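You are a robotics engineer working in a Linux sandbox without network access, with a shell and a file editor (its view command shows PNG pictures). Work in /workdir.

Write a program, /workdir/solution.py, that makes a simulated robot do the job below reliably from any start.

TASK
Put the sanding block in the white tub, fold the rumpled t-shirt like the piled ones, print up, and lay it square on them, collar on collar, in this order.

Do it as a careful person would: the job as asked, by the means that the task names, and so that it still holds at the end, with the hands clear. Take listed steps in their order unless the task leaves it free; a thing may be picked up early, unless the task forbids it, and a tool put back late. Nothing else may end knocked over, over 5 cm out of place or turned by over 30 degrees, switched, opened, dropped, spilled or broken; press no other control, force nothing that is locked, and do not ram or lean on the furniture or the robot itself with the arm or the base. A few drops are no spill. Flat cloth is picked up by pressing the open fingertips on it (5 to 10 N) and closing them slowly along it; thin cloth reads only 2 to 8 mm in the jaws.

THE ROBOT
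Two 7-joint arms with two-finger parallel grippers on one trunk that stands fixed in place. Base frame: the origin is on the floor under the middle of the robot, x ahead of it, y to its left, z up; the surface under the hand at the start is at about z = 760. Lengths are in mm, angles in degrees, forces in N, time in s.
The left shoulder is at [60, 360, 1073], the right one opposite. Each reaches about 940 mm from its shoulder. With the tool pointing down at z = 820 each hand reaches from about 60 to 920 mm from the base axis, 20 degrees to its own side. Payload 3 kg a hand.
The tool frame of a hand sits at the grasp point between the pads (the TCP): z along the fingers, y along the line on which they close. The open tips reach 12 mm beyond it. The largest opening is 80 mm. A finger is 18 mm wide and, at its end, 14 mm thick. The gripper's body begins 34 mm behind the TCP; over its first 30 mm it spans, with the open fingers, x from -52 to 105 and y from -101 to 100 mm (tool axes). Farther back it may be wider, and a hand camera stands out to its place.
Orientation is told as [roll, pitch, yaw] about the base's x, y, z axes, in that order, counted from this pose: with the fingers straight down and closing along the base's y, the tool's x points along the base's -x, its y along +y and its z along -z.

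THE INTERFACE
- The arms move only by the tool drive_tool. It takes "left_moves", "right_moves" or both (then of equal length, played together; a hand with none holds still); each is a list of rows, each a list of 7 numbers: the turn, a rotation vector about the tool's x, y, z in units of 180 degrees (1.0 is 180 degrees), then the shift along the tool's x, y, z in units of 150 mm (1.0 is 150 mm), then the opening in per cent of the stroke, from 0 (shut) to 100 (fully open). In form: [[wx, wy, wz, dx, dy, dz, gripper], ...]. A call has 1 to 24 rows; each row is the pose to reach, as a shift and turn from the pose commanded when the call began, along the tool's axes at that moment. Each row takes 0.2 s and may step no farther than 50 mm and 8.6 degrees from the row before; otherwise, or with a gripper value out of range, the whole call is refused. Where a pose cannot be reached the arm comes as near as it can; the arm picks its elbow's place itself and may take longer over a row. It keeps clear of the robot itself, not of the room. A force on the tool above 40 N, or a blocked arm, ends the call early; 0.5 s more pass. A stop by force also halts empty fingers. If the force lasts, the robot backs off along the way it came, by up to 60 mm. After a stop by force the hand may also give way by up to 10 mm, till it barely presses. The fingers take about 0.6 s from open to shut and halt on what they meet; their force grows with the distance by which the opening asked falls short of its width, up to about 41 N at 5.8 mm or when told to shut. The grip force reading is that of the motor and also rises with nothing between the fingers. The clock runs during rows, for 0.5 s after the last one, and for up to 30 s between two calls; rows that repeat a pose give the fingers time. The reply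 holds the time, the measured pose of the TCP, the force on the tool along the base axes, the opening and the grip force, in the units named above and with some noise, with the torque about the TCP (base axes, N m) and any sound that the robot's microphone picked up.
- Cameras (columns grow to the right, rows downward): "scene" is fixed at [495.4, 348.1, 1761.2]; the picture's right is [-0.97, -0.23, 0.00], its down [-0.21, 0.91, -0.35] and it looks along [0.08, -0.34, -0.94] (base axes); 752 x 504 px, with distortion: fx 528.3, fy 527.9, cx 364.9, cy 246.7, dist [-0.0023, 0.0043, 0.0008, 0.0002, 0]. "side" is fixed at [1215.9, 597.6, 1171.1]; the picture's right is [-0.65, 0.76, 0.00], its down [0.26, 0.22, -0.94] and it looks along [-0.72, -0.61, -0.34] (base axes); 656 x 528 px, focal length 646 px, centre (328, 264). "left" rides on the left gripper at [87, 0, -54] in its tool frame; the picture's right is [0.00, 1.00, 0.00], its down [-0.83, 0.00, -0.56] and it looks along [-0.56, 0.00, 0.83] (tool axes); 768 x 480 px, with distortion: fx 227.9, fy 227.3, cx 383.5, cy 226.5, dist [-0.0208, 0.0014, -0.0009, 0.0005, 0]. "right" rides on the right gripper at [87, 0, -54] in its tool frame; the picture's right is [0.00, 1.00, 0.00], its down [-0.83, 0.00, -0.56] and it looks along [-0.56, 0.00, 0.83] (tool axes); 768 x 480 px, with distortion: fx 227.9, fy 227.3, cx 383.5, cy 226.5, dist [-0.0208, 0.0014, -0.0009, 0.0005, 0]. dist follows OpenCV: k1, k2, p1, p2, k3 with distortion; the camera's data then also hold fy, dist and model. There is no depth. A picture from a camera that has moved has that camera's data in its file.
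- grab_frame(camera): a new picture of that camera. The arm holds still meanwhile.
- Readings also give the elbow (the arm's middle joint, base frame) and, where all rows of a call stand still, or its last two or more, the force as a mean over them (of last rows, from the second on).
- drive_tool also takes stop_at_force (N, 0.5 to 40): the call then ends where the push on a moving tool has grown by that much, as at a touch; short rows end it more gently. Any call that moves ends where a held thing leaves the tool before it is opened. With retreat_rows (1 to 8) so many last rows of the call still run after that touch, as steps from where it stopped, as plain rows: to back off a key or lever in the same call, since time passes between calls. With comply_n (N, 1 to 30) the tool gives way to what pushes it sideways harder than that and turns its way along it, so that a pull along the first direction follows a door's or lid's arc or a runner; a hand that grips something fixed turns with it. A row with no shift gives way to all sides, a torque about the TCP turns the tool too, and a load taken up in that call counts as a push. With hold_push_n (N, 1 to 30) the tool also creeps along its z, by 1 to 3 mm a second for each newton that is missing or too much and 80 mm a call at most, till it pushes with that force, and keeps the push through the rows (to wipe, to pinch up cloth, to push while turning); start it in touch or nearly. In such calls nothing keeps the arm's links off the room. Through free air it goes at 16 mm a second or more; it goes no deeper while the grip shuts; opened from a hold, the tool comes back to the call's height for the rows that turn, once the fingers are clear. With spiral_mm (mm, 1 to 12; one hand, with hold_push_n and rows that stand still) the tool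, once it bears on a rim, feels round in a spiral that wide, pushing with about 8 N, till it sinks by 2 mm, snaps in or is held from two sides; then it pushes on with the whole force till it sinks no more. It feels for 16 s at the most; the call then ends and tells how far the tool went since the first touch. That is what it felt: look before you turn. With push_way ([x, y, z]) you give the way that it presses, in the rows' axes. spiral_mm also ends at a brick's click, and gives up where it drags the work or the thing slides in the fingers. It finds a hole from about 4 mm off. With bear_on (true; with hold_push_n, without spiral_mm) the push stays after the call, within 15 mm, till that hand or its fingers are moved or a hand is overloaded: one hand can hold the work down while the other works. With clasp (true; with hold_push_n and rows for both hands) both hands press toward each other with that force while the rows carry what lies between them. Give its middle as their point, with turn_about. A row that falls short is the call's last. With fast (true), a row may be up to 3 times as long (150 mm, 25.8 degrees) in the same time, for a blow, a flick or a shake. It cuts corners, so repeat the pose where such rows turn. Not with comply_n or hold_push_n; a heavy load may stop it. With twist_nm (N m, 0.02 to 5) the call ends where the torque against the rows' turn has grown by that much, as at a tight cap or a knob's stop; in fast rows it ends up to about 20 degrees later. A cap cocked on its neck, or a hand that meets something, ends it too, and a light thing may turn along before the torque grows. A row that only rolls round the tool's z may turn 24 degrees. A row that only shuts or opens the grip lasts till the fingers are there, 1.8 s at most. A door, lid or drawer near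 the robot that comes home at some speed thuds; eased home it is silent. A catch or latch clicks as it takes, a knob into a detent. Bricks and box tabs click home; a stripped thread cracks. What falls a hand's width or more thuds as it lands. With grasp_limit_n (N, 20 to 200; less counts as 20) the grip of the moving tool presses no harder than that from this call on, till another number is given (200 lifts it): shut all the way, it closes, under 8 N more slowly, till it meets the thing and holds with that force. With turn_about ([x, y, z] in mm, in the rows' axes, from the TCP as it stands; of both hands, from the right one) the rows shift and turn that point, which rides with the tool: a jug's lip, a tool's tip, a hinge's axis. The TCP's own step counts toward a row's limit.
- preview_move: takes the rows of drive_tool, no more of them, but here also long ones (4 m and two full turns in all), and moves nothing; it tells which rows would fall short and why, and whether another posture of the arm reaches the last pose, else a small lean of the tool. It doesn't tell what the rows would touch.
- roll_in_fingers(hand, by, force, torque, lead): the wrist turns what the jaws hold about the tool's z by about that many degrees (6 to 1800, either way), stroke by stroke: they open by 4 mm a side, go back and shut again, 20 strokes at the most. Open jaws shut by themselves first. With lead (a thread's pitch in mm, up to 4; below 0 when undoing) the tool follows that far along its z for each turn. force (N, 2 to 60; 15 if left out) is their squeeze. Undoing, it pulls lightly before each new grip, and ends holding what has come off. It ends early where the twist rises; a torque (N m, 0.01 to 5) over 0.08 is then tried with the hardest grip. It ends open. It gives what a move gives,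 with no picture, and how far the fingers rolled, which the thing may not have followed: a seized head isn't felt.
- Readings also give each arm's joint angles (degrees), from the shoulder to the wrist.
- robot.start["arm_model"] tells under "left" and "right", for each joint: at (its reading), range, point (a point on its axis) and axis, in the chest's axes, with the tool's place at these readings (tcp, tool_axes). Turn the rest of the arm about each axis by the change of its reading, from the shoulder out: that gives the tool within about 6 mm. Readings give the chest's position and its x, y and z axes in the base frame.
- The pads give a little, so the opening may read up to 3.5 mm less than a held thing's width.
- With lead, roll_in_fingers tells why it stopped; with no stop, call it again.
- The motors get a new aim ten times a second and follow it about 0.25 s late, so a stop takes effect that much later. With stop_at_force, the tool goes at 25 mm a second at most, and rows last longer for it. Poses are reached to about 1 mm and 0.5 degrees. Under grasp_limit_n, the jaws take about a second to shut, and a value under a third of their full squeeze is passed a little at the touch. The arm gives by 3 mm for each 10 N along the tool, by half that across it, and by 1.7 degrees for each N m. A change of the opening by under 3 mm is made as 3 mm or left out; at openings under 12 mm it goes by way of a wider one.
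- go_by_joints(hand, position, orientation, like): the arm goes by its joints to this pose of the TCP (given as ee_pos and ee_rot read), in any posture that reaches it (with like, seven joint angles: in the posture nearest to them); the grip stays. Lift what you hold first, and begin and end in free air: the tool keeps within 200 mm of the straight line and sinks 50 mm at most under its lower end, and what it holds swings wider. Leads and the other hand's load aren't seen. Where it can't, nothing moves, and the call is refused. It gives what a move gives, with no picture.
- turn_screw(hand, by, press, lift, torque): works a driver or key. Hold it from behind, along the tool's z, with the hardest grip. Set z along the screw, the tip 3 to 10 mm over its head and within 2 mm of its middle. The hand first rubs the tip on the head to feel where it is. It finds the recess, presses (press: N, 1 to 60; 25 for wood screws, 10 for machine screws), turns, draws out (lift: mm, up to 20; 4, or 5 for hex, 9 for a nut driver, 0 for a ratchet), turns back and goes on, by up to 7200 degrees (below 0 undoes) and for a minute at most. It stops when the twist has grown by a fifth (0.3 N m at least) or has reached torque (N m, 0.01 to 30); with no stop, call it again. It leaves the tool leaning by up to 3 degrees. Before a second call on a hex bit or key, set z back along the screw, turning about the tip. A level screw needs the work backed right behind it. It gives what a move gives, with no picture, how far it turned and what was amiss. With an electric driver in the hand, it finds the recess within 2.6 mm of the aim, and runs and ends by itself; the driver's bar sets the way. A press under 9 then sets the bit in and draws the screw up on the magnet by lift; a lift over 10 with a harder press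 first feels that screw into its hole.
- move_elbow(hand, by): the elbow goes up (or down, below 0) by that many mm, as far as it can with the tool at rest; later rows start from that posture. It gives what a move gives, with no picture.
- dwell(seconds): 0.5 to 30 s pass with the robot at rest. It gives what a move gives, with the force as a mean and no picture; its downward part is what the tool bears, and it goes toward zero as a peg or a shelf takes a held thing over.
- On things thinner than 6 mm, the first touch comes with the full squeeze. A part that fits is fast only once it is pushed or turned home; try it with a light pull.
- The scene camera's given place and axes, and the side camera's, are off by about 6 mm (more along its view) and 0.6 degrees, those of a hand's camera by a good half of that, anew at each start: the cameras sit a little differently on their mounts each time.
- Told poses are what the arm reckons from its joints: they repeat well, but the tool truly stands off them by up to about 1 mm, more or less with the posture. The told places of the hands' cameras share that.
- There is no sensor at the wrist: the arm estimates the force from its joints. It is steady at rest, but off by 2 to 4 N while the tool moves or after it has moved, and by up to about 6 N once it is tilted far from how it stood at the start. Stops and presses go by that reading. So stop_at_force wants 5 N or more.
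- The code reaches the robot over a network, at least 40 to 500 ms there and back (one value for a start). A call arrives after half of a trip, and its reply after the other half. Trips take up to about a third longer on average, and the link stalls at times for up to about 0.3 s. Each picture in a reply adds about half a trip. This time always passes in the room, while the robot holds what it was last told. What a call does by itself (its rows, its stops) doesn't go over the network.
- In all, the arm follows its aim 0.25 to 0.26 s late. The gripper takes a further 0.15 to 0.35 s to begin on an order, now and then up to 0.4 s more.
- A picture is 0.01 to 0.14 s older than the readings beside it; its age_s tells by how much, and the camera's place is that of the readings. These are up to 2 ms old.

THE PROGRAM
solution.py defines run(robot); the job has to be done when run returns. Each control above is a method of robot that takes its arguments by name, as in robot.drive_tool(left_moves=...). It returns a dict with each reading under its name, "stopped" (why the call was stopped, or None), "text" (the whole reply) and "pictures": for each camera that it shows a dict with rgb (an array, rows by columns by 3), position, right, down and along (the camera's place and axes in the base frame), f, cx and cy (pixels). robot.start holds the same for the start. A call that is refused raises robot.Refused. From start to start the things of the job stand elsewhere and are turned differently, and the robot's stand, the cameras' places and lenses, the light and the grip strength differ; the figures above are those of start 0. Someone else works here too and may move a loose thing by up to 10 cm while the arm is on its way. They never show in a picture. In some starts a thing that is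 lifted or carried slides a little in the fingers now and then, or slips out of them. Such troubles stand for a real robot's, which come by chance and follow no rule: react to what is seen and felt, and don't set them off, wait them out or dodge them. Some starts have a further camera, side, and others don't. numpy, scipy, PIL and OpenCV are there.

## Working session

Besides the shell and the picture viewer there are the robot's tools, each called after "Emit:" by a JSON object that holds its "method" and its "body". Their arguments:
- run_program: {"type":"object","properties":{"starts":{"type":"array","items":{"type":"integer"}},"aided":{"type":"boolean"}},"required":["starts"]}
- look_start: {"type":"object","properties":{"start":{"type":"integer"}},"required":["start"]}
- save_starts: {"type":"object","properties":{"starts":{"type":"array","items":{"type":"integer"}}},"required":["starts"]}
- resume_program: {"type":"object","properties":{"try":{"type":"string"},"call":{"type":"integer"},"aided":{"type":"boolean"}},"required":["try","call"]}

Start 0 reads:
time: 0.0
left_ee_pos: [528.3, 257.9, 1045.8]
left_ee_rot: [0.1, 0.0, 0.0]
left_contact_force: [0.0, 0.0, 0.0]
left_wrist_torque: [0.0, 0.0, 0.0]
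left_width: 80.0
left_grasp_force: 0.2
left_joint angles: [6.6, -10.0, 5.6, 133.9, 1.1, 56.1, 11.4]
left_elbow: [85.0, 349.0, 1397.9]
right_ee_pos: [564.6, -326.6, 1028.2]
right_ee_rot: [0.0, 0.0, 0.0]
right_contact_force: [0.0, 0.0, 0.0]
right_wrist_torque: [0.0, 0.0, 0.0]
right_width: 80.0
right_grasp_force: 0.1
right_joint angles: [1.6, -4.3, 2.2, 130.3, 0.2, 54.0, 3.6]
right_elbow: [117.9, -355.0, 1393.9]
chest position: [-0.1, -0.1, 1073.0]
chest axes: [[1.0, -0.0002, 0.0], [0.0002, 1.0, 0.0], [0.0, 0.0, 1.0]]
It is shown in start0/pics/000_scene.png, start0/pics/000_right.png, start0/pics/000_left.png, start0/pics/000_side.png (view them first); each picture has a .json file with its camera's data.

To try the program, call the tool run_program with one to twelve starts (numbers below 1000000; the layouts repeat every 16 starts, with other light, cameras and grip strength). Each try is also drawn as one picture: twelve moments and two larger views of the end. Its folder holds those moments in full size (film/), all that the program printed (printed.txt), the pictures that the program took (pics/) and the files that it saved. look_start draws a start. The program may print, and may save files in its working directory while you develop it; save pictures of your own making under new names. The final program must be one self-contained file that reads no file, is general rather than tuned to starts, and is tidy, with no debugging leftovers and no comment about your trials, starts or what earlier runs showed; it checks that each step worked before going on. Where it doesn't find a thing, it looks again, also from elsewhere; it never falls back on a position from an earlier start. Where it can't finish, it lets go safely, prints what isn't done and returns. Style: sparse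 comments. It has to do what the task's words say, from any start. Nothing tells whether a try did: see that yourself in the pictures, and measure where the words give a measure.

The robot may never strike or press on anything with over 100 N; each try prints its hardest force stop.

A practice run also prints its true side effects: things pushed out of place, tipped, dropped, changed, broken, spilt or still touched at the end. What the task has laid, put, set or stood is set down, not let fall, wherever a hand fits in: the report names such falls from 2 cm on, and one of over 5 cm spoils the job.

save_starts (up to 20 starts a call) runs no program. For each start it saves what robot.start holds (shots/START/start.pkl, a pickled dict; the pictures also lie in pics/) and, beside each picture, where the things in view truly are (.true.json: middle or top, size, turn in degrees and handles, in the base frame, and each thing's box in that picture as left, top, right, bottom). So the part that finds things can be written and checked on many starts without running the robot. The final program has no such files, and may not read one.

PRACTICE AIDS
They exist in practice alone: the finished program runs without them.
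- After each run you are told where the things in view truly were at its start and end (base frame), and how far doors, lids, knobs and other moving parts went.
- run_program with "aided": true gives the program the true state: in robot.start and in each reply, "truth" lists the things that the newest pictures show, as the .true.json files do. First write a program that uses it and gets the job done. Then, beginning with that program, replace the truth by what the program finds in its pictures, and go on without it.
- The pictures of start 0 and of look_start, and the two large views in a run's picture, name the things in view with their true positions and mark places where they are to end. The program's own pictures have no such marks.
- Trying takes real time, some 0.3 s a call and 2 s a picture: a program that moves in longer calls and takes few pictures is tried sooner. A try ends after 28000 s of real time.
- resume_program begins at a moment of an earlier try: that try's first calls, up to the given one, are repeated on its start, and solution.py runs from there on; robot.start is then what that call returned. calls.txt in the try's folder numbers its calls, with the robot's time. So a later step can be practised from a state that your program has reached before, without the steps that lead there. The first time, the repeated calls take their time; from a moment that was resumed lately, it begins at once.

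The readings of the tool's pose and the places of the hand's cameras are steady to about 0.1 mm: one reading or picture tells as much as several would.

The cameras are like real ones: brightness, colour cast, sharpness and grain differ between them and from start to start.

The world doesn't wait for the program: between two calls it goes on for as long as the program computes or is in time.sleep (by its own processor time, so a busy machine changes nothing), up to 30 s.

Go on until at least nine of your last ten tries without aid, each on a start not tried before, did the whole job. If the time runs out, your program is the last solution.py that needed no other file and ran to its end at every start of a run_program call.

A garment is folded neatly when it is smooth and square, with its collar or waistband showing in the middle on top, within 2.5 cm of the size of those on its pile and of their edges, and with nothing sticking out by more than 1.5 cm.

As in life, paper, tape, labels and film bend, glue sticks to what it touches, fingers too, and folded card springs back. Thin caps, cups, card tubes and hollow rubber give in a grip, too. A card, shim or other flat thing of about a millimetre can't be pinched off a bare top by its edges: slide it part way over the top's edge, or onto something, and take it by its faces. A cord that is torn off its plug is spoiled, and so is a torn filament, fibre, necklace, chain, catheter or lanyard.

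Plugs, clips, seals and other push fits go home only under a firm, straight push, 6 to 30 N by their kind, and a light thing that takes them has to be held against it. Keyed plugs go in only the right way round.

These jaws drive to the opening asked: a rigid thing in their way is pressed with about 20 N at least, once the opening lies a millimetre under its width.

```bash
cd /workdir; ls -laR . | head -50; cat start0/pics/*.json; nproc; free -g; python3 -c "import sys; print(sys.version)"; pip list 2>/dev/null
```

```text
.:
total 16
drwxr-xr-x  4 agent agent 4096 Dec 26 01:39 .
drwxr-xr-x 22 root  root  4096 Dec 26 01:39 ..
drwxr-xr-x  2 agent agent 4096 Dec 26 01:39 pics
drwxr-xr-x  3 agent agent 4096 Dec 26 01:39 start0

./pics:
total 8
drwxr-xr-x 2 agent agent 4096 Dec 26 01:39 .
drwxr-xr-x 4 agent agent 4096 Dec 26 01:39 ..

./start0:
total 12
drwxr-xr-x 3 agent agent 4096 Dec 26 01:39 .
drwxr-xr-x 4 agent agent 4096 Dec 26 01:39 ..
drwxr-xr-x 2 agent agent 4096 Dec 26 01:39 pics

./start0/pics:
total 1908
drwxr-xr-x 2 agent agent   4096 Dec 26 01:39 .
drwxr-xr-x 3 agent agent   4096 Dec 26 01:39 ..
-rw-r--r-- 1 agent agent    271 Jan  1  1970 000_left.json
-rw-r--r-- 1 agent agent 492380 Jan  1  1970 000_left.png
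-rw-r--r-- 1 agent agent    275 Jan  1  1970 000_right.json
-rw-r--r-- 1 agent agent 460025 Jan  1  1970 000_right.png
-rw-r--r-- 1 agent agent    274 Jan  1  1970 000_scene.json
-rw-r--r-- 1 agent agent 491274 Jan  1  1970 000_scene.png
-rw-r--r-- 1 agent agent    197 Jan  1  1970 000_side.json
-rw-r--r-- 1 agent agent 475441 Jan  1  1970 000_side.png
{"position": [440.3, 257.7, 1099.1], "right": [0.0007, 1.0, 0.0008], "down": [0.8266, -0.001, 0.5628], "along": [0.5628, 0.0002, -0.8266], "f": 227.9, "cx": 383.5, "cy": 226.5, "fy": 227.3, "dist": [-0.0208, 0.0014, -0.0009, 0.0005, 0], "model": "radial", "age_s": 0.045}{"position": [476.7, -326.5, 1082.7], "right": [0.0004, 1.0, -0.0002], "down": [0.8266, -0.0002, 0.5628], "along": [0.5628, -0.0003, -0.8266], "f": 227.9, "cx": 383.5, "cy": 226.5, "fy": 227.3, "dist": [-0.0208, 0.0014, -0.0009, 0.0005, 0], "model": "radial", "age_s": 0.032}{"position": [495.4, 348.1, 1761.2], "right": [-0.974, -0.2264, 0.0], "down": [-0.2119, 0.9119, -0.3514], "along": [0.0795, -0.3423, -0.9362], "f": 528.3, "cx": 364.9, "cy": 246.7, "fy": 527.9, "dist": [-0.0023, 0.0043, 0.0008, 0.0002, 0], "model": "radial", "age_s": 0.097}{"position": [1215.9, 597.6, 1171.1], "right": [-0.6492, 0.7606, 0.0], "down": [0.2592, 0.2213, -0.9401], "along": [-0.7151, -0.6104, -0.3408], "f": 645.6, "cx": 328.0, "cy": 264.0, "age_s": 0.078}2
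               total        used        free      shared  buff/cache   available
Mem:               3           0           3           0           0           3
Swap:              0           0           0
3.13.15 (main, Aug  5 2026, 12:25:43) [GCC 15.3.0]
```

View /workdir/start0/pics/000_scene.png

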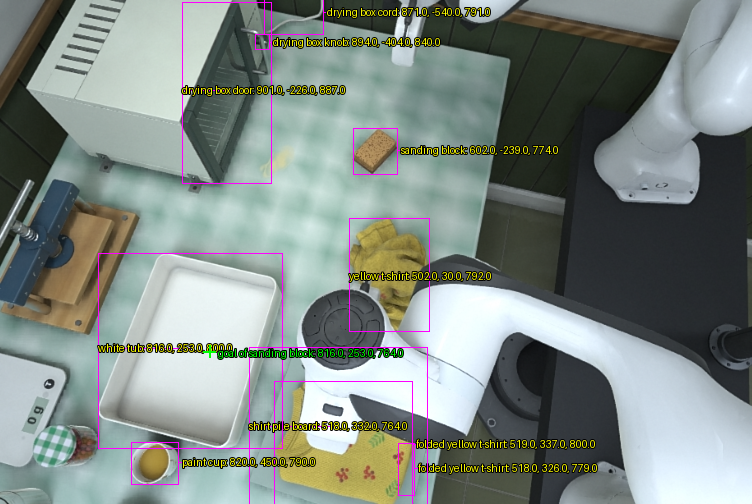

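View /workdir/start0/pics/000_side.png

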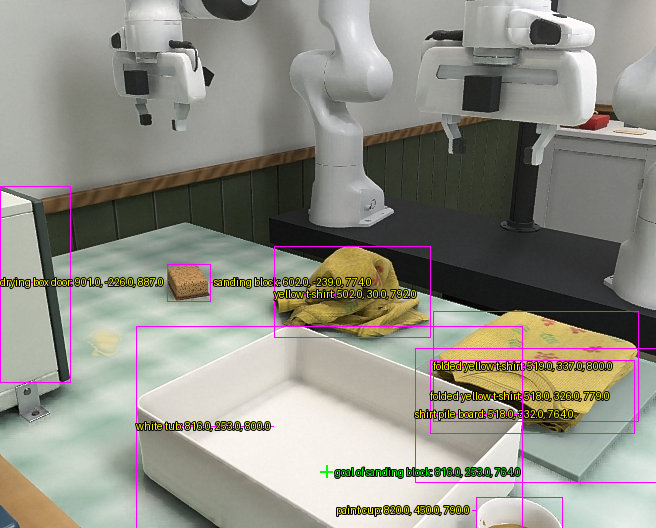

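View /workdir/start0/pics/000_left.png

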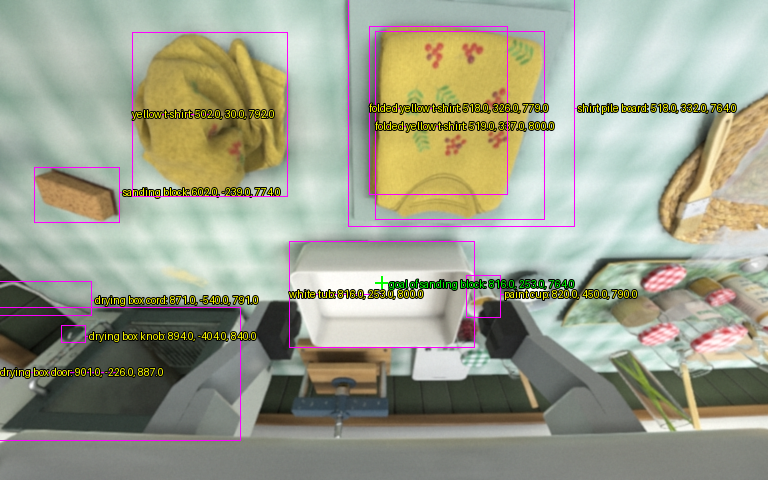

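View /workdir/start0/pics/000_right.png

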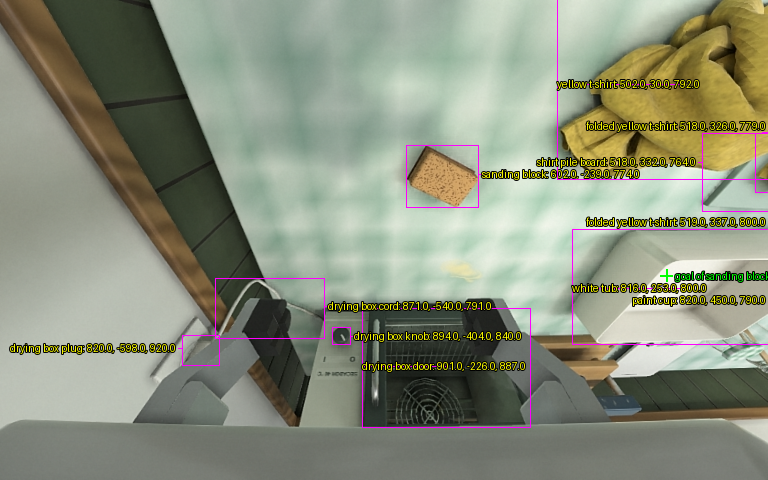

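Emit:
{"method": "save_starts", "body": {"starts": [0,1,2,3,4,5,6,7,8,9,10,11,12,13,14,15]}}

```text
shots/0: start.pkl, pics/000_scene.true.json, pics/000_right.true.json, pics/000_left.true.json, pics/000_side.true.json
shots/1: start.pkl, pics/000_scene.true.json, pics/000_right.true.json, pics/000_left.true.json, pics/000_side.true.json
shots/2: start.pkl, pics/000_scene.true.json, pics/000_right.true.json, pics/000_left.true.json, pics/000_side.true.json
shots/3: start.pkl, pics/000_scene.true.json, pics/000_right.true.json, pics/000_left.true.json, pics/000_side.true.json
shots/4: start.pkl, pics/000_scene.true.json, pics/000_right.true.json, pics/000_left.true.json, pics/000_side.true.json
shots/5: start.pkl, pics/000_scene.true.json, pics/000_right.true.json, pics/000_left.true.json, pics/000_side.true.json
shots/6: start.pkl, pics/000_scene.true.json, pics/000_right.true.json, pics/000_left.true.json, pics/000_side.true.json
shots/7: start.pkl, pics/000_scene.true.json, pics/000_right.true.json, pics/000_left.true.json, pics/000_side.true.json
shots/8: start.pkl, pics/000_scene.true.json, pics/000_right.true.json, pics/000_left.true.json, pics/000_side.true.json
shots/9: start.pkl, pics/000_scene.true.json, pics/000_right.true.json, pics/000_left.true.json, pics/000_side.true.json
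shots/10: start.pkl, pics/000_scene.true.json, pics/000_right.true.json, pics/000_left.true.json, pics/000_side.true.json
shots/11: start.pkl, pics/000_scene.true.json, pics/000_right.true.json, pics/000_left.true.json, pics/000_side.true.json
shots/12: start.pkl, pics/000_scene.true.json, pics/000_right.true.json, pics/000_left.true.json, pics/000_side.true.json
shots/13: start.pkl, pics/000_scene.true.json, pics/000_right.true.json, pics/000_left.true.json, pics/000_side.true.json
shots/14: start.pkl, pics/000_scene.true.json, pics/000_right.true.json, pics/000_left.true.json, pics/000_side.true.json
shots/15: start.pkl, pics/000_scene.true.json, pics/000_right.true.json, pics/000_left.true.json, pics/000_side.true.json
```

```bash
cd /workdir; mkdir -p tools view; cat > tools/sheet.py <<'E'
import sys, cv2, numpy as np
def sheet(paths, out, cols=2, scale=1.0, labels=None):
    ims=[]
    for i,p in enumerate(paths):
        im=cv2.imread(p) if isinstance(p,str) else p
        im=cv2.resize(im,None,fx=scale,fy=scale,interpolation=cv2.INTER_AREA if scale<1 else cv2.INTER_CUBIC)
        lab = labels[i] if labels else (p[-32:] if isinstance(p,str) else '')
        cv2.putText(im,lab,(4,14),0,0.45,(0,0,0),3); cv2.putText(im,lab,(4,14),0,0.45,(255,255,255),1)
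        ims.append(im)
    h=max(i.shape[0] for i in ims); w=max(i.shape[1] for i in ims)
    rows=(len(ims)+cols-1)//cols
    S=np.zeros((rows*h,cols*w,3),np.uint8)
    for i,im in enumerate(ims):
        S[i//cols*h:i//cols*h+im.shape[0], i%cols*w:i%cols*w+im.shape[1]]=im
    cv2.imwrite(out,S)
if __name__=='__main__':
    sheet(sys.argv[4:],sys.argv[1],int(sys.argv[2]),float(sys.argv[3]))
E
python3 tools/sheet.py view/a.jpg 4 0.66 $(for i in $(seq 0 15); do echo shots/$i/pics/000_scene.png; done)
python3 - <<'E'
import pickle, json, glob
for i in range(16):
    s=pickle.load(open(f'shots/{i}/start.pkl','rb'))
    if i==0:
        print(s.keys()); print(s['arm_model']); print(s['text'])
    th={}
    for f in glob.glob(f'shots/{i}/pics/*.true.json'):
        for t in json.load(open(f))['things']:
            th[t['name']+str(t.get('centre',''))]=t
    print(i, list(s['pictures']), s['left_ee_pos'], s['right_ee_pos'], s['chest position'], s['pictures']['scene']['position'])
    for k,t in th.items():
        if 'drying' in k: continue
        print('    ',t['name'],t.get('centre',t.get('top')),t.get('size'),t.get('yaw'),t.get('lies_open',''), t.get('top_z',''))
E
```

```text
dict_keys(['stopped', 'text', 'time', 'left_ee_pos', 'left_ee_rot', 'left_contact_force', 'left_wrist_torque', 'left_width', 'left_grasp_force', 'left_joint angles', 'left_elbow', 'right_ee_pos', 'right_ee_rot', 'right_contact_force', 'right_wrist_torque', 'right_width', 'right_grasp_force', 'right_joint angles', 'right_elbow', 'chest position', 'chest axes', 'pictures', 'arm_model'])
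{'left': {'at': [6.56, -10.01, 5.59, 133.86, 1.11, 56.12, 11.45], 'range': [[-164.0, 164.0], [-99.0, 99.0], [-164.0, 164.0], [6.0, 174.0], [-164.0, 164.0], [-33.0, 179.0], [-209.0, 119.0]], 'point': [[60.0, 360.0, 0.0], [60.0, 360.0, 0.0], [5.4, 366.3, 311.2], [84.8, 349.1, 325.5], [442.0, 275.2, 179.8], [442.0, 275.2, 179.8], [528.3, 257.8, 72.8]], 'axis': [[0.0, 0.0, -1.0], [0.1143, 0.9935, 0.0], [0.1727, -0.0199, -0.9848], [0.209, 0.9778, 0.0169], [-0.8137, 0.1643, 0.5576], [0.1985, 0.9801, 0.0009], [-0.0001, -0.0009, 1.0]], 'slides': [False, False, False, False, False, False, False], 'tcp': [528.3, 257.9, -27.2], 'tool_axes': [[-1.0, 0.0, -0.0001], [0.0, 1.0, 0.0009], [0.0001, 0.0009, -1.0]]}, 'right': {'at': [1.55, -4.33, 2.22, 130.32, 0.2, 53.99, 3.64], 'range': [[-164.0, 164.0], [-99.0, 99.0], [-164.0, 164.0], [6.0, 174.0], [-164.0, 164.0], [-33.0, 179.0], [-209.0, 119.0]], 'point': [[60.0, -360.0, 0.0], [60.0, -360.0, 0.0], [36.1, -360.6, 315.1], [118.2, -355.2, 321.3], [476.7, -332.1, 162.4], [476.7, -332.1, 162.4], [564.5, -326.5, 55.4]], 'axis': [[0.0, 0.0, 1.0], [-0.0271, 0.9996, 0.0], [-0.0755, -0.002, 0.9971], [-0.0657, 0.9978, -0.0029], [0.8074, 0.0514, -0.5877], [-0.0636, 0.998, -0.0001], [0.0003, -0.0001, -1.0]], 'slides': [False, False, False, False, False, False, False], 'tcp': [564.5, -326.5, -44.6], 'tool_axes': [[-1.0, 0.0, -0.0003], [0.0, 1.0, -0.0001], [0.0003, -0.0001, -1.0]]}}
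time: 0.0
left_ee_pos: [528.3, 257.9, 1045.8]
left_ee_rot: [0.1, 0.0, 0.0]
left_contact_force: [0.0, 0.0, 0.0]
left_wrist_torque: [0.0, 0.0, 0.0]
left_width: 80.0
left_grasp_force: 0.2
left_joint angles: [6.6, -10.0, 5.6, 133.9, 1.1, 56.1, 11.4]
left_elbow: [85.0, 349.0, 1397.9]
right_ee_pos: [564.6, -326.6, 1028.2]
right_ee_rot: [0.0, 0.0, 0.0]
right_contact_force: [0.0, 0.0, 0.0]
right_wrist_torque: [0.0, 0.0, 0.0]
right_width: 80.0
right_grasp_force: 0.1
right_joint angles: [1.6, -4.3, 2.2, 130.3, 0.2, 54.0, 3.6]
right_elbow: [117.9, -355.0, 1393.9]
chest position: [-0.1, -0.1, 1073.0]
chest axes: [[1.0, -0.0002, 0.0], [0.0002, 1.0, 0.0], [0.0, 0.0, 1.0]]
0 ['scene', 'right', 'left', 'side'] [528.3, 257.9, 1045.8] [564.6, -326.6, 1028.2] [-0.1, -0.1, 1073.0] [ 495.4  348.1 1761.2]
     sanding block [602.0, -239.0, 774.0] [85.0, 55.0, 29.0] -116.0  
     shirt tub [816.0, 253.0, 764.0] [294.0, 224.0] -90.0  
     yellow t-shirt [502.0, 30.0, 792.0] None None 0.2 871.0
     folded yellow t-shirt [519.0, 337.0, 800.0] [189.0, 229.0, 21.0] -92.0  
     folded yellow t-shirt [518.0, 326.0, 779.0] [189.0, 229.0, 21.0] -94.0  
     shirt pile board [518.0, 332.0, 764.0] [240.0, 280.0, 9.0] -93.0  
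     white tub [816.0, 253.0, 800.0] [300.0, 230.0, 80.0] -90.0  
     paint cup [820.0, 450.0, 790.0] [64.0, 62.0, 60.0] -90.0  
1 ['scene', 'right', 'left', 'side'] [485.6, 256.2, 1028.7] [492.5, -189.7, 1047.7] [-0.2, 0.0, 1073.2] [ 381.3  294.6 1779.7]
     sanding block [600.0, -246.0, 774.0] [85.0, 55.0, 29.0] 151.0  
     shirt tub [741.0, 289.0, 764.0] [294.0, 224.0] -89.0  
     yellow t-shirt [514.0, -12.0, 792.0] None None 0.21 871.0
     folded yellow t-shirt [466.0, 380.0, 800.0] [189.0, 229.0, 21.0] -90.0  
     folded yellow t-shirt [465.0, 371.0, 779.0] [189.0, 229.0, 21.0] -92.0  
     shirt pile board [465.0, 375.0, 764.0] [240.0, 280.0, 9.0] -91.0  
     white tub [741.0, 289.0, 800.0] [300.0, 230.0, 80.0] -89.0  
     paint cup [770.0, 500.0, 790.0] [64.0, 62.0, 60.0] -90.0  
2 ['scene', 'right', 'left', 'side'] [501.8, 266.5, 1031.1] [496.4, -138.9, 1077.2] [-0.1, 0.0, 1072.9] [ 232.5 -209.7 1751.7]
     sanding block [482.0, -246.0, 774.0] [85.0, 55.0, 29.0] -100.0  
     shirt tub [663.0, 292.0, 764.0] [294.0, 224.0] -92.0  
     yellow t-shirt [377.0, 70.0, 792.0] None None 0.21 871.0
     folded yellow t-shirt [369.0, 390.0, 800.0] [189.0, 229.0, 21.0] -89.0  
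     white tub [663.0, 292.0, 800.0] [300.0, 230.0, 80.0] -92.0  
     folded yellow t-shirt [369.0, 382.0, 779.0] [189.0, 229.0, 21.0] -92.0  
     shirt pile board [368.0, 385.0, 764.0] [240.0, 280.0, 9.0] -91.0  
     paint cup [670.0, 500.0, 790.0] [64.0, 62.0, 60.0] -90.0  
     bead jar lid [820.0, 510.0, 847.0] [64.0, 64.0, 10.0] -90.0  
3 ['scene', 'right', 'left', 'side'] [533.4, 172.3, 1128.8] [584.1, -355.1, 1031.5] [-0.0, 0.1, 1073.0] [ 541.1  181.  1819.7]
     sanding block [608.0, -287.0, 774.0] [85.0, 55.0, 29.0] -28.0  
     shirt tub [745.0, 255.0, 764.0] [294.0, 224.0] -90.0  
     yellow t-shirt [471.0, 6.0, 792.0] None None 0.2 871.0
     folded yellow t-shirt [467.0, 303.0, 800.0] [189.0, 229.0, 21.0] -87.0  
     folded yellow t-shirt [467.0, 296.0, 779.0] [189.0, 229.0, 21.0] -90.0  
     shirt pile board [466.0, 298.0, 764.0] [240.0, 280.0, 9.0] -88.0  
     white tub [745.0, 255.0, 800.0] [300.0, 230.0, 80.0] -90.0  
4 ['scene', 'right', 'left', 'side'] [505.3, 163.7, 1099.6] [654.1, -238.7, 1050.5] [0.2, 0.2, 1073.1] [ 645.2  247.5 1786.1]
     sanding block [609.0, -259.0, 774.0] [85.0, 55.0, 29.0] -31.0  
     shirt tub [795.0, 255.0, 764.0] [294.0, 224.0] -90.0  
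     yellow t-shirt [488.0, 35.0, 792.0] None None 0.21 871.0
     folded yellow t-shirt [515.0, 327.0, 800.0] [189.0, 229.0, 21.0] -85.0  
     folded yellow t-shirt [517.0, 321.0, 779.0] [189.0, 229.0, 21.0] -88.0  
     shirt pile board [514.0, 322.0, 764.0] [240.0, 280.0, 9.0] -86.0  
     white tub [795.0, 255.0, 800.0] [300.0, 230.0, 80.0] -90.0  
5 ['scene', 'right', 'left', 'side'] [653.6, 118.5, 1128.3] [593.2, -332.1, 1093.3] [-0.0, -0.0, 1072.9] [ 524.6  227.  2148.7]
     sanding block [478.0, -350.0, 774.0] [85.0, 55.0, 29.0] -111.0  
     shirt tub [650.0, 198.0, 764.0] [294.0, 224.0] -88.0  
     yellow t-shirt [345.0, -44.0, 792.0] None None 0.2 871.0
     white tub [650.0, 198.0, 800.0] [300.0, 230.0, 80.0] -88.0  
     press screw [970.0, 119.0, 963.0] None None  
     press ram [970.0, 100.0, 861.0] None None  
     press plate [970.0, 100.0, 829.0] None None  
     bead jar lid [820.0, 410.0, 847.0] [64.0, 64.0, 10.0] -90.0  
     paint cup [670.0, 400.0, 790.0] [64.0, 62.0, 60.0] -90.0  
     folded yellow t-shirt [369.0, 226.0, 800.0] [189.0, 229.0, 21.0] -87.0  
6 ['scene', 'right', 'left', 'side'] [664.3, 200.3, 1106.8] [542.8, -294.2, 1088.7] [-0.1, -0.0, 1073.1] [ 306.9   23.1 1817.5]
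     sanding block [525.0, -351.0, 774.0] [85.0, 55.0, 29.0] 147.0  
     shirt tub [660.0, 198.0, 764.0] [294.0, 224.0] -87.0  
     yellow t-shirt [342.0, -136.0, 792.0] None None 0.21 871.0
     white tub [660.0, 198.0, 800.0] [300.0, 230.0, 80.0] -87.0  
     press screw [970.0, 120.0, 963.0] None None  
     bead jar lid [820.0, 410.0, 847.0] [64.0, 64.0, 10.0] -90.0  
     paint cup [670.0, 400.0, 790.0] [64.0, 62.0, 60.0] -90.0  
     bead jar [820.0, 410.0, 805.0] [64.0, 64.0, 90.0] -90.0  
     press ram [970.0, 100.0, 861.0] None None  
     press plate [970.0, 100.0, 829.0] None None  
     folded yellow t-shirt [369.0, 170.0, 800.0] [189.0, 229.0, 21.0] -87.0  
     kitchen scale tare button [909.0, 325.0, 779.0] None None  
     folded yellow t-shirt [370.0, 163.0, 779.0] [189.0, 229.0, 21.0] -90.0  
7 ['scene', 'right', 'left', 'side'] [521.2, 229.2, 1116.3] [615.8, -202.6, 1048.2] [-0.1, 0.1, 1073.0] [ 498.4  294.2 1813.6]
     sanding block [592.0, -284.0, 774.0] [85.0, 55.0, 29.0] 146.0  
     shirt tub [745.0, 305.0, 764.0] [294.0, 224.0] -90.0  
     yellow t-shirt [475.0, 37.0, 792.0] None None 0.2 871.0
     folded yellow t-shirt [469.0, 358.0, 800.0] [189.0, 229.0, 21.0] -89.0  
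     folded yellow t-shirt [468.0, 350.0, 779.0] [189.0, 229.0, 21.0] -91.0  
     shirt pile board [468.0, 353.0, 764.0] [240.0, 280.0, 9.0] -90.0  
     white tub [745.0, 305.0, 800.0] [300.0, 230.0, 80.0] -90.0  
8 ['scene', 'right', 'left', 'side'] [485.5, 178.7, 1053.1] [581.4, -239.8, 1030.2] [-0.0, -0.0, 1072.9] [ 472.7 -336.8 2145.9]
     sanding block [476.0, -308.0, 774.0] [85.0, 55.0, 29.0] -125.0  
     shirt tub [654.0, 299.0, 764.0] [294.0, 224.0] -90.0  
     yellow t-shirt [415.0, 12.0, 792.0] None None 0.2 871.0
     folded yellow t-shirt [361.0, 336.0, 800.0] [189.0, 229.0, 21.0] -89.0  
     folded yellow t-shirt [361.0, 328.0, 779.0] [189.0, 229.0, 21.0] -92.0  
     white tub [654.0, 299.0, 800.0] [300.0, 230.0, 80.0] -90.0  
     shirt pile board [360.0, 331.0, 764.0] [240.0, 280.0, 9.0] -90.0  
9 ['scene', 'right', 'left', 'side'] [626.5, 215.8, 1070.0] [471.5, -272.9, 1127.4] [0.1, 0.0, 1072.8] [ 495.   -78.6 1782.8]
     sanding block [620.0, -261.0, 774.0] [85.0, 55.0, 29.0] -91.0  
     shirt tub [758.0, 199.0, 764.0] [294.0, 224.0] -89.0  
     yellow t-shirt [433.0, -14.0, 792.0] None None 0.2 871.0
     folded yellow t-shirt [474.0, 224.0, 800.0] [189.0, 229.0, 21.0] -88.0  
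     white tub [758.0, 199.0, 800.0] [300.0, 230.0, 80.0] -89.0  
     folded yellow t-shirt [473.0, 216.0, 779.0] [189.0, 229.0, 21.0] -90.0  
     shirt pile board [472.0, 219.0, 764.0] [240.0, 280.0, 9.0] -89.0  
     paint cup [770.0, 400.0, 790.0] [64.0, 62.0, 60.0] -90.0  
     bead jar lid [920.0, 410.0, 847.0] [64.0, 64.0, 10.0] -90.0  
     glue bowl [770.0, 515.0, 780.0] [90.0, 88.0, 41.0] -90.0  
     bead jar [920.0, 410.0, 805.0] [64.0, 64.0, 90.0] -90.0  
10 ['scene', 'right', 'left', 'side'] [557.1, 279.8, 1047.2] [556.0, -213.2, 1123.3] [0.0, -0.1, 1073.2] [ 503.2   42.6 1781.7]
     sanding block [478.0, -173.0, 774.0] [85.0, 55.0, 29.0] -7.0  
     shirt tub [647.0, 288.0, 764.0] [294.0, 224.0] -90.0  
     yellow t-shirt [367.0, -4.0, 792.0] None None 0.21 871.0
     white tub [647.0, 288.0, 800.0] [300.0, 230.0, 80.0] -90.0  
     folded yellow t-shirt [373.0, 357.0, 800.0] [189.0, 229.0, 21.0] -90.0  
     folded yellow t-shirt [372.0, 348.0, 779.0] [189.0, 229.0, 21.0] -92.0  
     shirt pile board [372.0, 352.0, 764.0] [240.0, 280.0, 9.0] -91.0  
     paint cup [670.0, 500.0, 790.0] [64.0, 62.0, 60.0] -90.0  
     bead jar lid [820.0, 510.0, 847.0] [64.0, 64.0, 10.0] -90.0  
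     press screw [970.0, 219.0, 963.0] None None  
     bead jar [820.0, 510.0, 805.0] [64.0, 64.0, 90.0] -90.0  
     glue bowl [670.0, 615.0, 780.0] [90.0, 88.0, 41.0] -90.0  
11 ['scene', 'right', 'left', 'side'] [513.4, 138.2, 1053.3] [555.8, -412.3, 1110.9] [0.0, -0.0, 1073.0] [ 640.4 -184.8 1815.7]
     sanding block [571.0, -339.0, 774.0] [85.0, 55.0, 29.0] -101.0  
     shirt tub [745.0, 205.0, 764.0] [294.0, 224.0] -90.0  
     yellow t-shirt [420.0, -117.0, 792.0] None None 0.2 871.0
     folded yellow t-shirt [464.0, 281.0, 800.0] [189.0, 229.0, 21.0] -91.0  
     folded yellow t-shirt [462.0, 272.0, 779.0] [189.0, 229.0, 21.0] -93.0  
     shirt pile board [462.0, 276.0, 764.0] [240.0, 280.0, 9.0] -92.0  
     white tub [745.0, 205.0, 800.0] [300.0, 230.0, 80.0] -90.0  
12 ['scene', 'right', 'left', 'side'] [613.2, 304.3, 1126.7] [613.5, -279.3, 1074.0] [0.0, -0.0, 1073.0] [ 979.8   82.5 1748.4]
     sanding block [651.0, -205.0, 774.0] [85.0, 55.0, 29.0] -5.0  
     shirt tub [853.0, 301.0, 764.0] [294.0, 224.0] -91.0  
     yellow t-shirt [544.0, 43.0, 792.0] None None 0.2 871.0
     folded yellow t-shirt [563.0, 344.0, 800.0] [189.0, 229.0, 21.0] -88.0  
     folded yellow t-shirt [563.0, 336.0, 779.0] [189.0, 229.0, 21.0] -90.0  
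     shirt pile board [562.0, 339.0, 764.0] [240.0, 280.0, 9.0] -89.0  
     white tub [853.0, 301.0, 800.0] [300.0, 230.0, 80.0] -91.0  
13 ['scene', 'right', 'left', 'side'] [458.7, 239.6, 1078.2] [612.4, -200.7, 1078.0] [0.0, -0.0, 1072.9] [ 884.8  -91.8 1723.9]
     sanding block [696.0, -160.0, 774.0] [85.0, 55.0, 29.0] 127.0  
     shirt tub [845.0, 305.0, 764.0] [294.0, 224.0] -90.0  
     yellow t-shirt [543.0, 49.0, 792.0] None None 0.2 871.0
     folded yellow t-shirt [567.0, 382.0, 800.0] [189.0, 229.0, 21.0] -87.0  
     folded yellow t-shirt [568.0, 375.0, 779.0] [189.0, 229.0, 21.0] -89.0  
     shirt pile board [566.0, 377.0, 764.0] [240.0, 280.0, 9.0] -88.0  
14 ['scene', 'right', 'left', 'side'] [592.0, 262.2, 1055.5] [536.8, -218.2, 1084.0] [0.0, -0.1, 1072.9] [ 844.5   71.  1797.2]
     sanding block [706.0, -256.0, 774.0] [85.0, 55.0, 29.0] 170.0  
     shirt tub [845.0, 298.0, 764.0] [294.0, 224.0] -88.0  
     yellow t-shirt [565.0, -24.0, 792.0] None None 0.21 871.0
     folded yellow t-shirt [568.0, 312.0, 800.0] [189.0, 229.0, 21.0] -90.0  
     folded yellow t-shirt [567.0, 303.0, 779.0] [189.0, 229.0, 21.0] -92.0  
     shirt pile board [566.0, 307.0, 764.0] [240.0, 280.0, 9.0] -91.0  
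     white tub [845.0, 298.0, 800.0] [300.0, 230.0, 80.0] -88.0  
15 ['scene', 'right', 'left', 'side'] [528.3, 324.4, 1074.6] [600.8, -206.8, 1094.4] [-0.0, 0.2, 1072.9] [ 741.9   92.  1744.6]
     sanding block [493.0, -201.0, 774.0] [85.0, 55.0, 29.0] -29.0  
     shirt tub [646.0, 295.0, 764.0] [294.0, 224.0] -87.0  
     yellow t-shirt [332.0, 82.0, 792.0] None None 0.21 871.0
     white tub [646.0, 295.0, 800.0] [300.0, 230.0, 80.0] -87.0  
     folded yellow t-shirt [364.0, 362.0, 800.0] [189.0, 229.0, 21.0] -91.0  
     folded yellow t-shirt [362.0, 352.0, 779.0] [189.0, 229.0, 21.0] -93.0  
     shirt pile board [362.0, 357.0, 764.0] [240.0, 280.0, 9.0] -92.0  
     paint cup [670.0, 500.0, 790.0] [64.0, 62.0, 60.0] -90.0  
     bead jar lid [820.0, 510.0, 847.0] [64.0, 64.0, 10.0] -90.0  
     glue bowl [670.0, 615.0, 780.0] [90.0, 88.0, 41.0] -90.0  
     bead jar [820.0, 510.0, 805.0] [64.0, 64.0, 90.0] -90.0  
```

View /workdir/view/a.jpg

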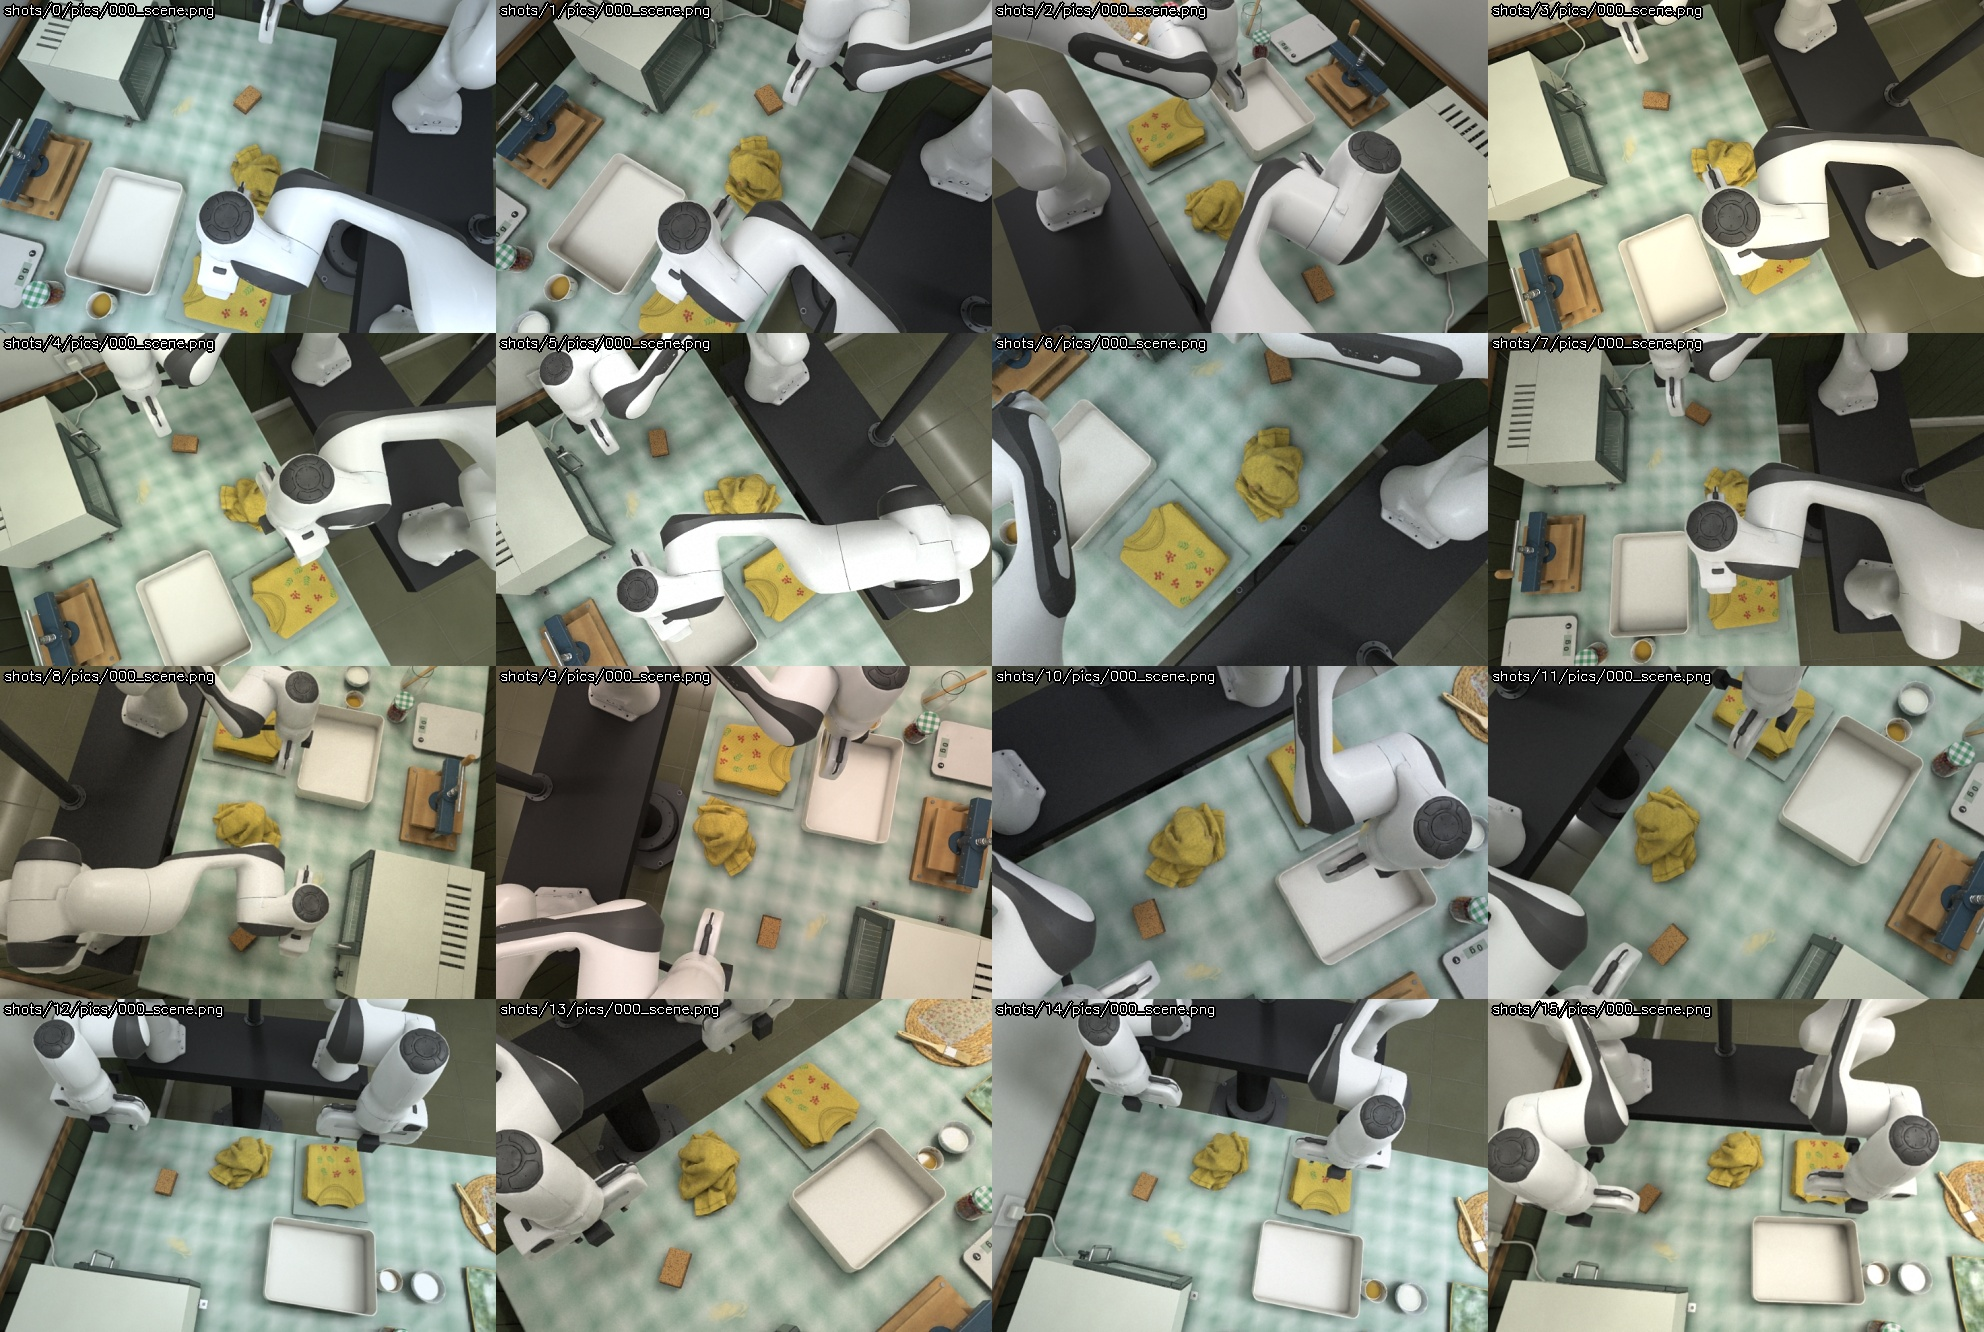

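```bash
cd /workdir; python3 - <<'E'
import pickle, json, glob, numpy as np
for i in range(16):
    th={}
    for f in glob.glob(f'shots/{i}/pics/*.true.json'):
        for t in json.load(open(f))['things']:
            th[t['name']]=t
    t=th['yellow t-shirt']
    c=np.array(t['centre'])
    oc=np.array(t['own_corners'])-c; n=np.array(t['neck'])-c
    a=np.arctan2(n[1],n[0]); R=np.array([[np.cos(a),np.sin(a),0],[-np.sin(a),np.cos(a),0],[0,0,1]])
    print(i, round(np.degrees(a)), (oc@R.T).round().tolist(), (R@n).round(), th.get('drying box door',{}).get('centre'))
s=pickle.load(open(f'shots/0/start.pkl','rb'))
for k,p in s['pictures'].items(): print(k,{a:(b if a!='rgb' else b.shape) for a,b in p.items()})
for i in range(16):
    s=pickle.load(open(f'shots/{i}/start.pkl','rb'))
    print(i,[(k,p['rgb'].shape[:2],round(p['f'])) for k,p in s['pictures'].items()])
E
python3 tools/sheet.py view/a.jpg 4 0.66 $(for i in $(seq 0 15); do echo shots/$i/pics/000_side.png; done)
python3 tools/sheet.py view/b.jpg 3 0.85 $(for i in $(seq 0 8); do echo shots/$i/pics/000_left.png; done)
```

```text
0 -22 [[-75.0, -25.0, -31.0], [-7.0, 2.0, -31.0], [74.0, -83.0, -31.0], [-73.0, 59.0, -31.0]] [ 87.   0. -27.] [901.0, -226.0, 887.0]
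1 -24 [[-74.0, -25.0, -31.0], [-7.0, 1.0, -31.0], [74.0, -83.0, -31.0], [-72.0, 60.0, -31.0]] [ 87.   0. -27.] [851.0, -176.0, 887.0]
2 -17 [[-75.0, -25.0, -31.0], [-7.0, 2.0, -31.0], [73.0, -82.0, -31.0], [-73.0, 61.0, -31.0]] [ 87.   0. -27.] [751.0, -176.0, 887.0]
3 5 [[-76.0, -25.0, -31.0], [-8.0, 2.0, -31.0], [73.0, -83.0, -31.0], [-74.0, 60.0, -31.0]] [ 86.   0. -27.] [851.0, -226.0, 887.0]
4 -3 [[-75.0, -25.0, -31.0], [-7.0, 2.0, -31.0], [74.0, -83.0, -31.0], [-74.0, 59.0, -31.0]] [ 86.   0. -27.] [901.0, -226.0, 887.0]
5 8 [[-75.0, -25.0, -31.0], [-8.0, 2.0, -31.0], [73.0, -83.0, -31.0], [-72.0, 60.0, -31.0]] [ 87.  -0. -27.] [751.0, -276.0, 887.0]
6 -16 [[-75.0, -25.0, -31.0], [-8.0, 2.0, -31.0], [74.0, -82.0, -31.0], [-73.0, 60.0, -31.0]] [ 86.  -0. -27.] [751.0, -276.0, 887.0]
7 -9 [[-75.0, -26.0, -31.0], [-7.0, 2.0, -31.0], [73.0, -83.0, -31.0], [-73.0, 60.0, -31.0]] [ 87.  -0. -27.] [851.0, -176.0, 887.0]
8 9 [[-75.0, -25.0, -31.0], [-8.0, 1.0, -31.0], [73.0, -83.0, -31.0], [-73.0, 60.0, -31.0]] [ 86.  -0. -27.] [751.0, -176.0, 887.0]
9 -17 [[-75.0, -25.0, -31.0], [-7.0, 2.0, -31.0], [74.0, -82.0, -31.0], [-72.0, 60.0, -31.0]] [ 87.  -0. -27.] [851.0, -276.0, 887.0]
10 -34 [[-76.0, -25.0, -31.0], [-7.0, 2.0, -31.0], [73.0, -83.0, -31.0], [-72.0, 60.0, -31.0]] [ 87.  -0. -27.] [751.0, -176.0, 887.0]
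11 -18 [[-76.0, -25.0, -31.0], [-8.0, 2.0, -31.0], [72.0, -82.0, -31.0], [-73.0, 60.0, -31.0]] [ 86.  -0. -27.] [851.0, -276.0, 887.0]
12 -13 [[-76.0, -24.0, -31.0], [-8.0, 2.0, -31.0], [73.0, -82.0, -31.0], [-73.0, 60.0, -31.0]] [ 86.  -0. -27.] [951.0, -176.0, 887.0]
13 2 [[-75.0, -25.0, -31.0], [-7.0, 1.0, -31.0], [73.0, -83.0, -31.0], [-73.0, 61.0, -31.0]] [ 87.  -0. -27.] [951.0, -176.0, 887.0]
14 3 [[-76.0, -25.0, -31.0], [-8.0, 1.0, -31.0], [73.0, -82.0, -31.0], [-73.0, 60.0, -31.0]] [ 86.  -0. -27.] None
15 2 [[-75.0, -25.0, -31.0], [-7.0, 1.0, -31.0], [74.0, -83.0, -31.0], [-73.0, 60.0, -31.0]] [ 87.  -0. -27.] [751.0, -176.0, 887.0]
scene {'position': array([ 495.4,  348.1, 1761.2]), 'right': array([-0.974 , -0.2264,  0.    ]), 'down': array([-0.2119,  0.9119, -0.3514]), 'along': array([ 0.0795, -0.3423, -0.9362]), 'f': 528.3, 'cx': 364.9, 'cy': 246.7, 'fy': 527.9, 'dist': array([-0.0023,  0.0043,  0.0008,  0.0002,  0.    ]), 'model': 'radial', 'age_s': 0.097, 'rgb': (504, 752, 3)}
right {'position': array([ 476.7, -326.5, 1082.7]), 'right': array([ 4.e-04,  1.e+00, -2.e-04]), 'down': array([ 8.266e-01, -2.000e-04,  5.628e-01]), 'along': array([ 5.628e-01, -3.000e-04, -8.266e-01]), 'f': 227.9, 'cx': 383.5, 'cy': 226.5, 'fy': 227.3, 'dist': array([-0.0208,  0.0014, -0.0009,  0.0005,  0.    ]), 'model': 'radial', 'age_s': 0.032, 'rgb': (480, 768, 3)}
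left {'position': array([ 440.3,  257.7, 1099.1]), 'right': array([7.e-04, 1.e+00, 8.e-04]), 'down': array([ 0.8266, -0.001 ,  0.5628]), 'along': array([ 5.628e-01,  2.000e-04, -8.266e-01]), 'f': 227.9, 'cx': 383.5, 'cy': 226.5, 'fy': 227.3, 'dist': array([-0.0208,  0.0014, -0.0009,  0.0005,  0.    ]), 'model': 'radial', 'age_s': 0.045, 'rgb': (480, 768, 3)}
side {'position': array([1215.9,  597.6, 1171.1]), 'right': array([-0.6492,  0.7606,  0.    ]), 'down': array([ 0.2592,  0.2213, -0.9401]), 'along': array([-0.7151, -0.6104, -0.3408]), 'f': 645.6, 'cx': 328.0, 'cy': 264.0, 'age_s': 0.078, 'rgb': (528, 656, 3)}
0 [('scene', (504, 752), 528), ('right', (480, 768), 228), ('left', (480, 768), 228), ('side', (528, 656), 646)]
1 [('scene', (504, 752), 566), ('right', (480, 768), 228), ('left', (480, 768), 228), ('side', (528, 656), 725)]
2 [('scene', (504, 752), 522), ('right', (480, 768), 228), ('left', (480, 768), 228), ('side', (528, 656), 700)]
3 [('scene', (504, 752), 490), ('right', (480, 768), 228), ('left', (480, 768), 228), ('side', (528, 656), 725)]
4 [('scene', (504, 752), 497), ('right', (480, 768), 228), ('left', (480, 768), 228), ('side', (528, 656), 632)]
5 [('scene', (504, 752), 686), ('right', (480, 768), 228), ('left', (480, 768), 228), ('side', (528, 656), 658)]
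6 [('scene', (504, 752), 632), ('right', (480, 768), 228), ('left', (480, 768), 228), ('side', (528, 656), 609)]
7 [('scene', (504, 752), 473), ('right', (480, 768), 228), ('left', (480, 768), 228), ('side', (528, 656), 629)]
8 [('scene', (504, 752), 686), ('right', (480, 768), 228), ('left', (480, 768), 228), ('side', (528, 656), 607)]
9 [('scene', (504, 752), 523), ('right', (480, 768), 228), ('left', (480, 768), 228), ('side', (528, 656), 645)]
10 [('scene', (504, 752), 626), ('right', (480, 768), 228), ('left', (480, 768), 228), ('side', (528, 656), 725)]
11 [('scene', (504, 752), 641), ('right', (480, 768), 228), ('left', (480, 768), 228), ('side', (528, 656), 725)]
12 [('scene', (504, 752), 470), ('right', (480, 768), 228), ('left', (480, 768), 228), ('side', (528, 656), 631)]
13 [('scene', (504, 752), 592), ('right', (480, 768), 228), ('left', (480, 768), 228), ('side', (528, 656), 566)]
14 [('scene', (504, 752), 480), ('right', (480, 768), 228), ('left', (480, 768), 228), ('side', (528, 656), 612)]
15 [('scene', (504, 752), 466), ('right', (480, 768), 228), ('left', (480, 768), 228), ('side', (528, 656), 636)]
```

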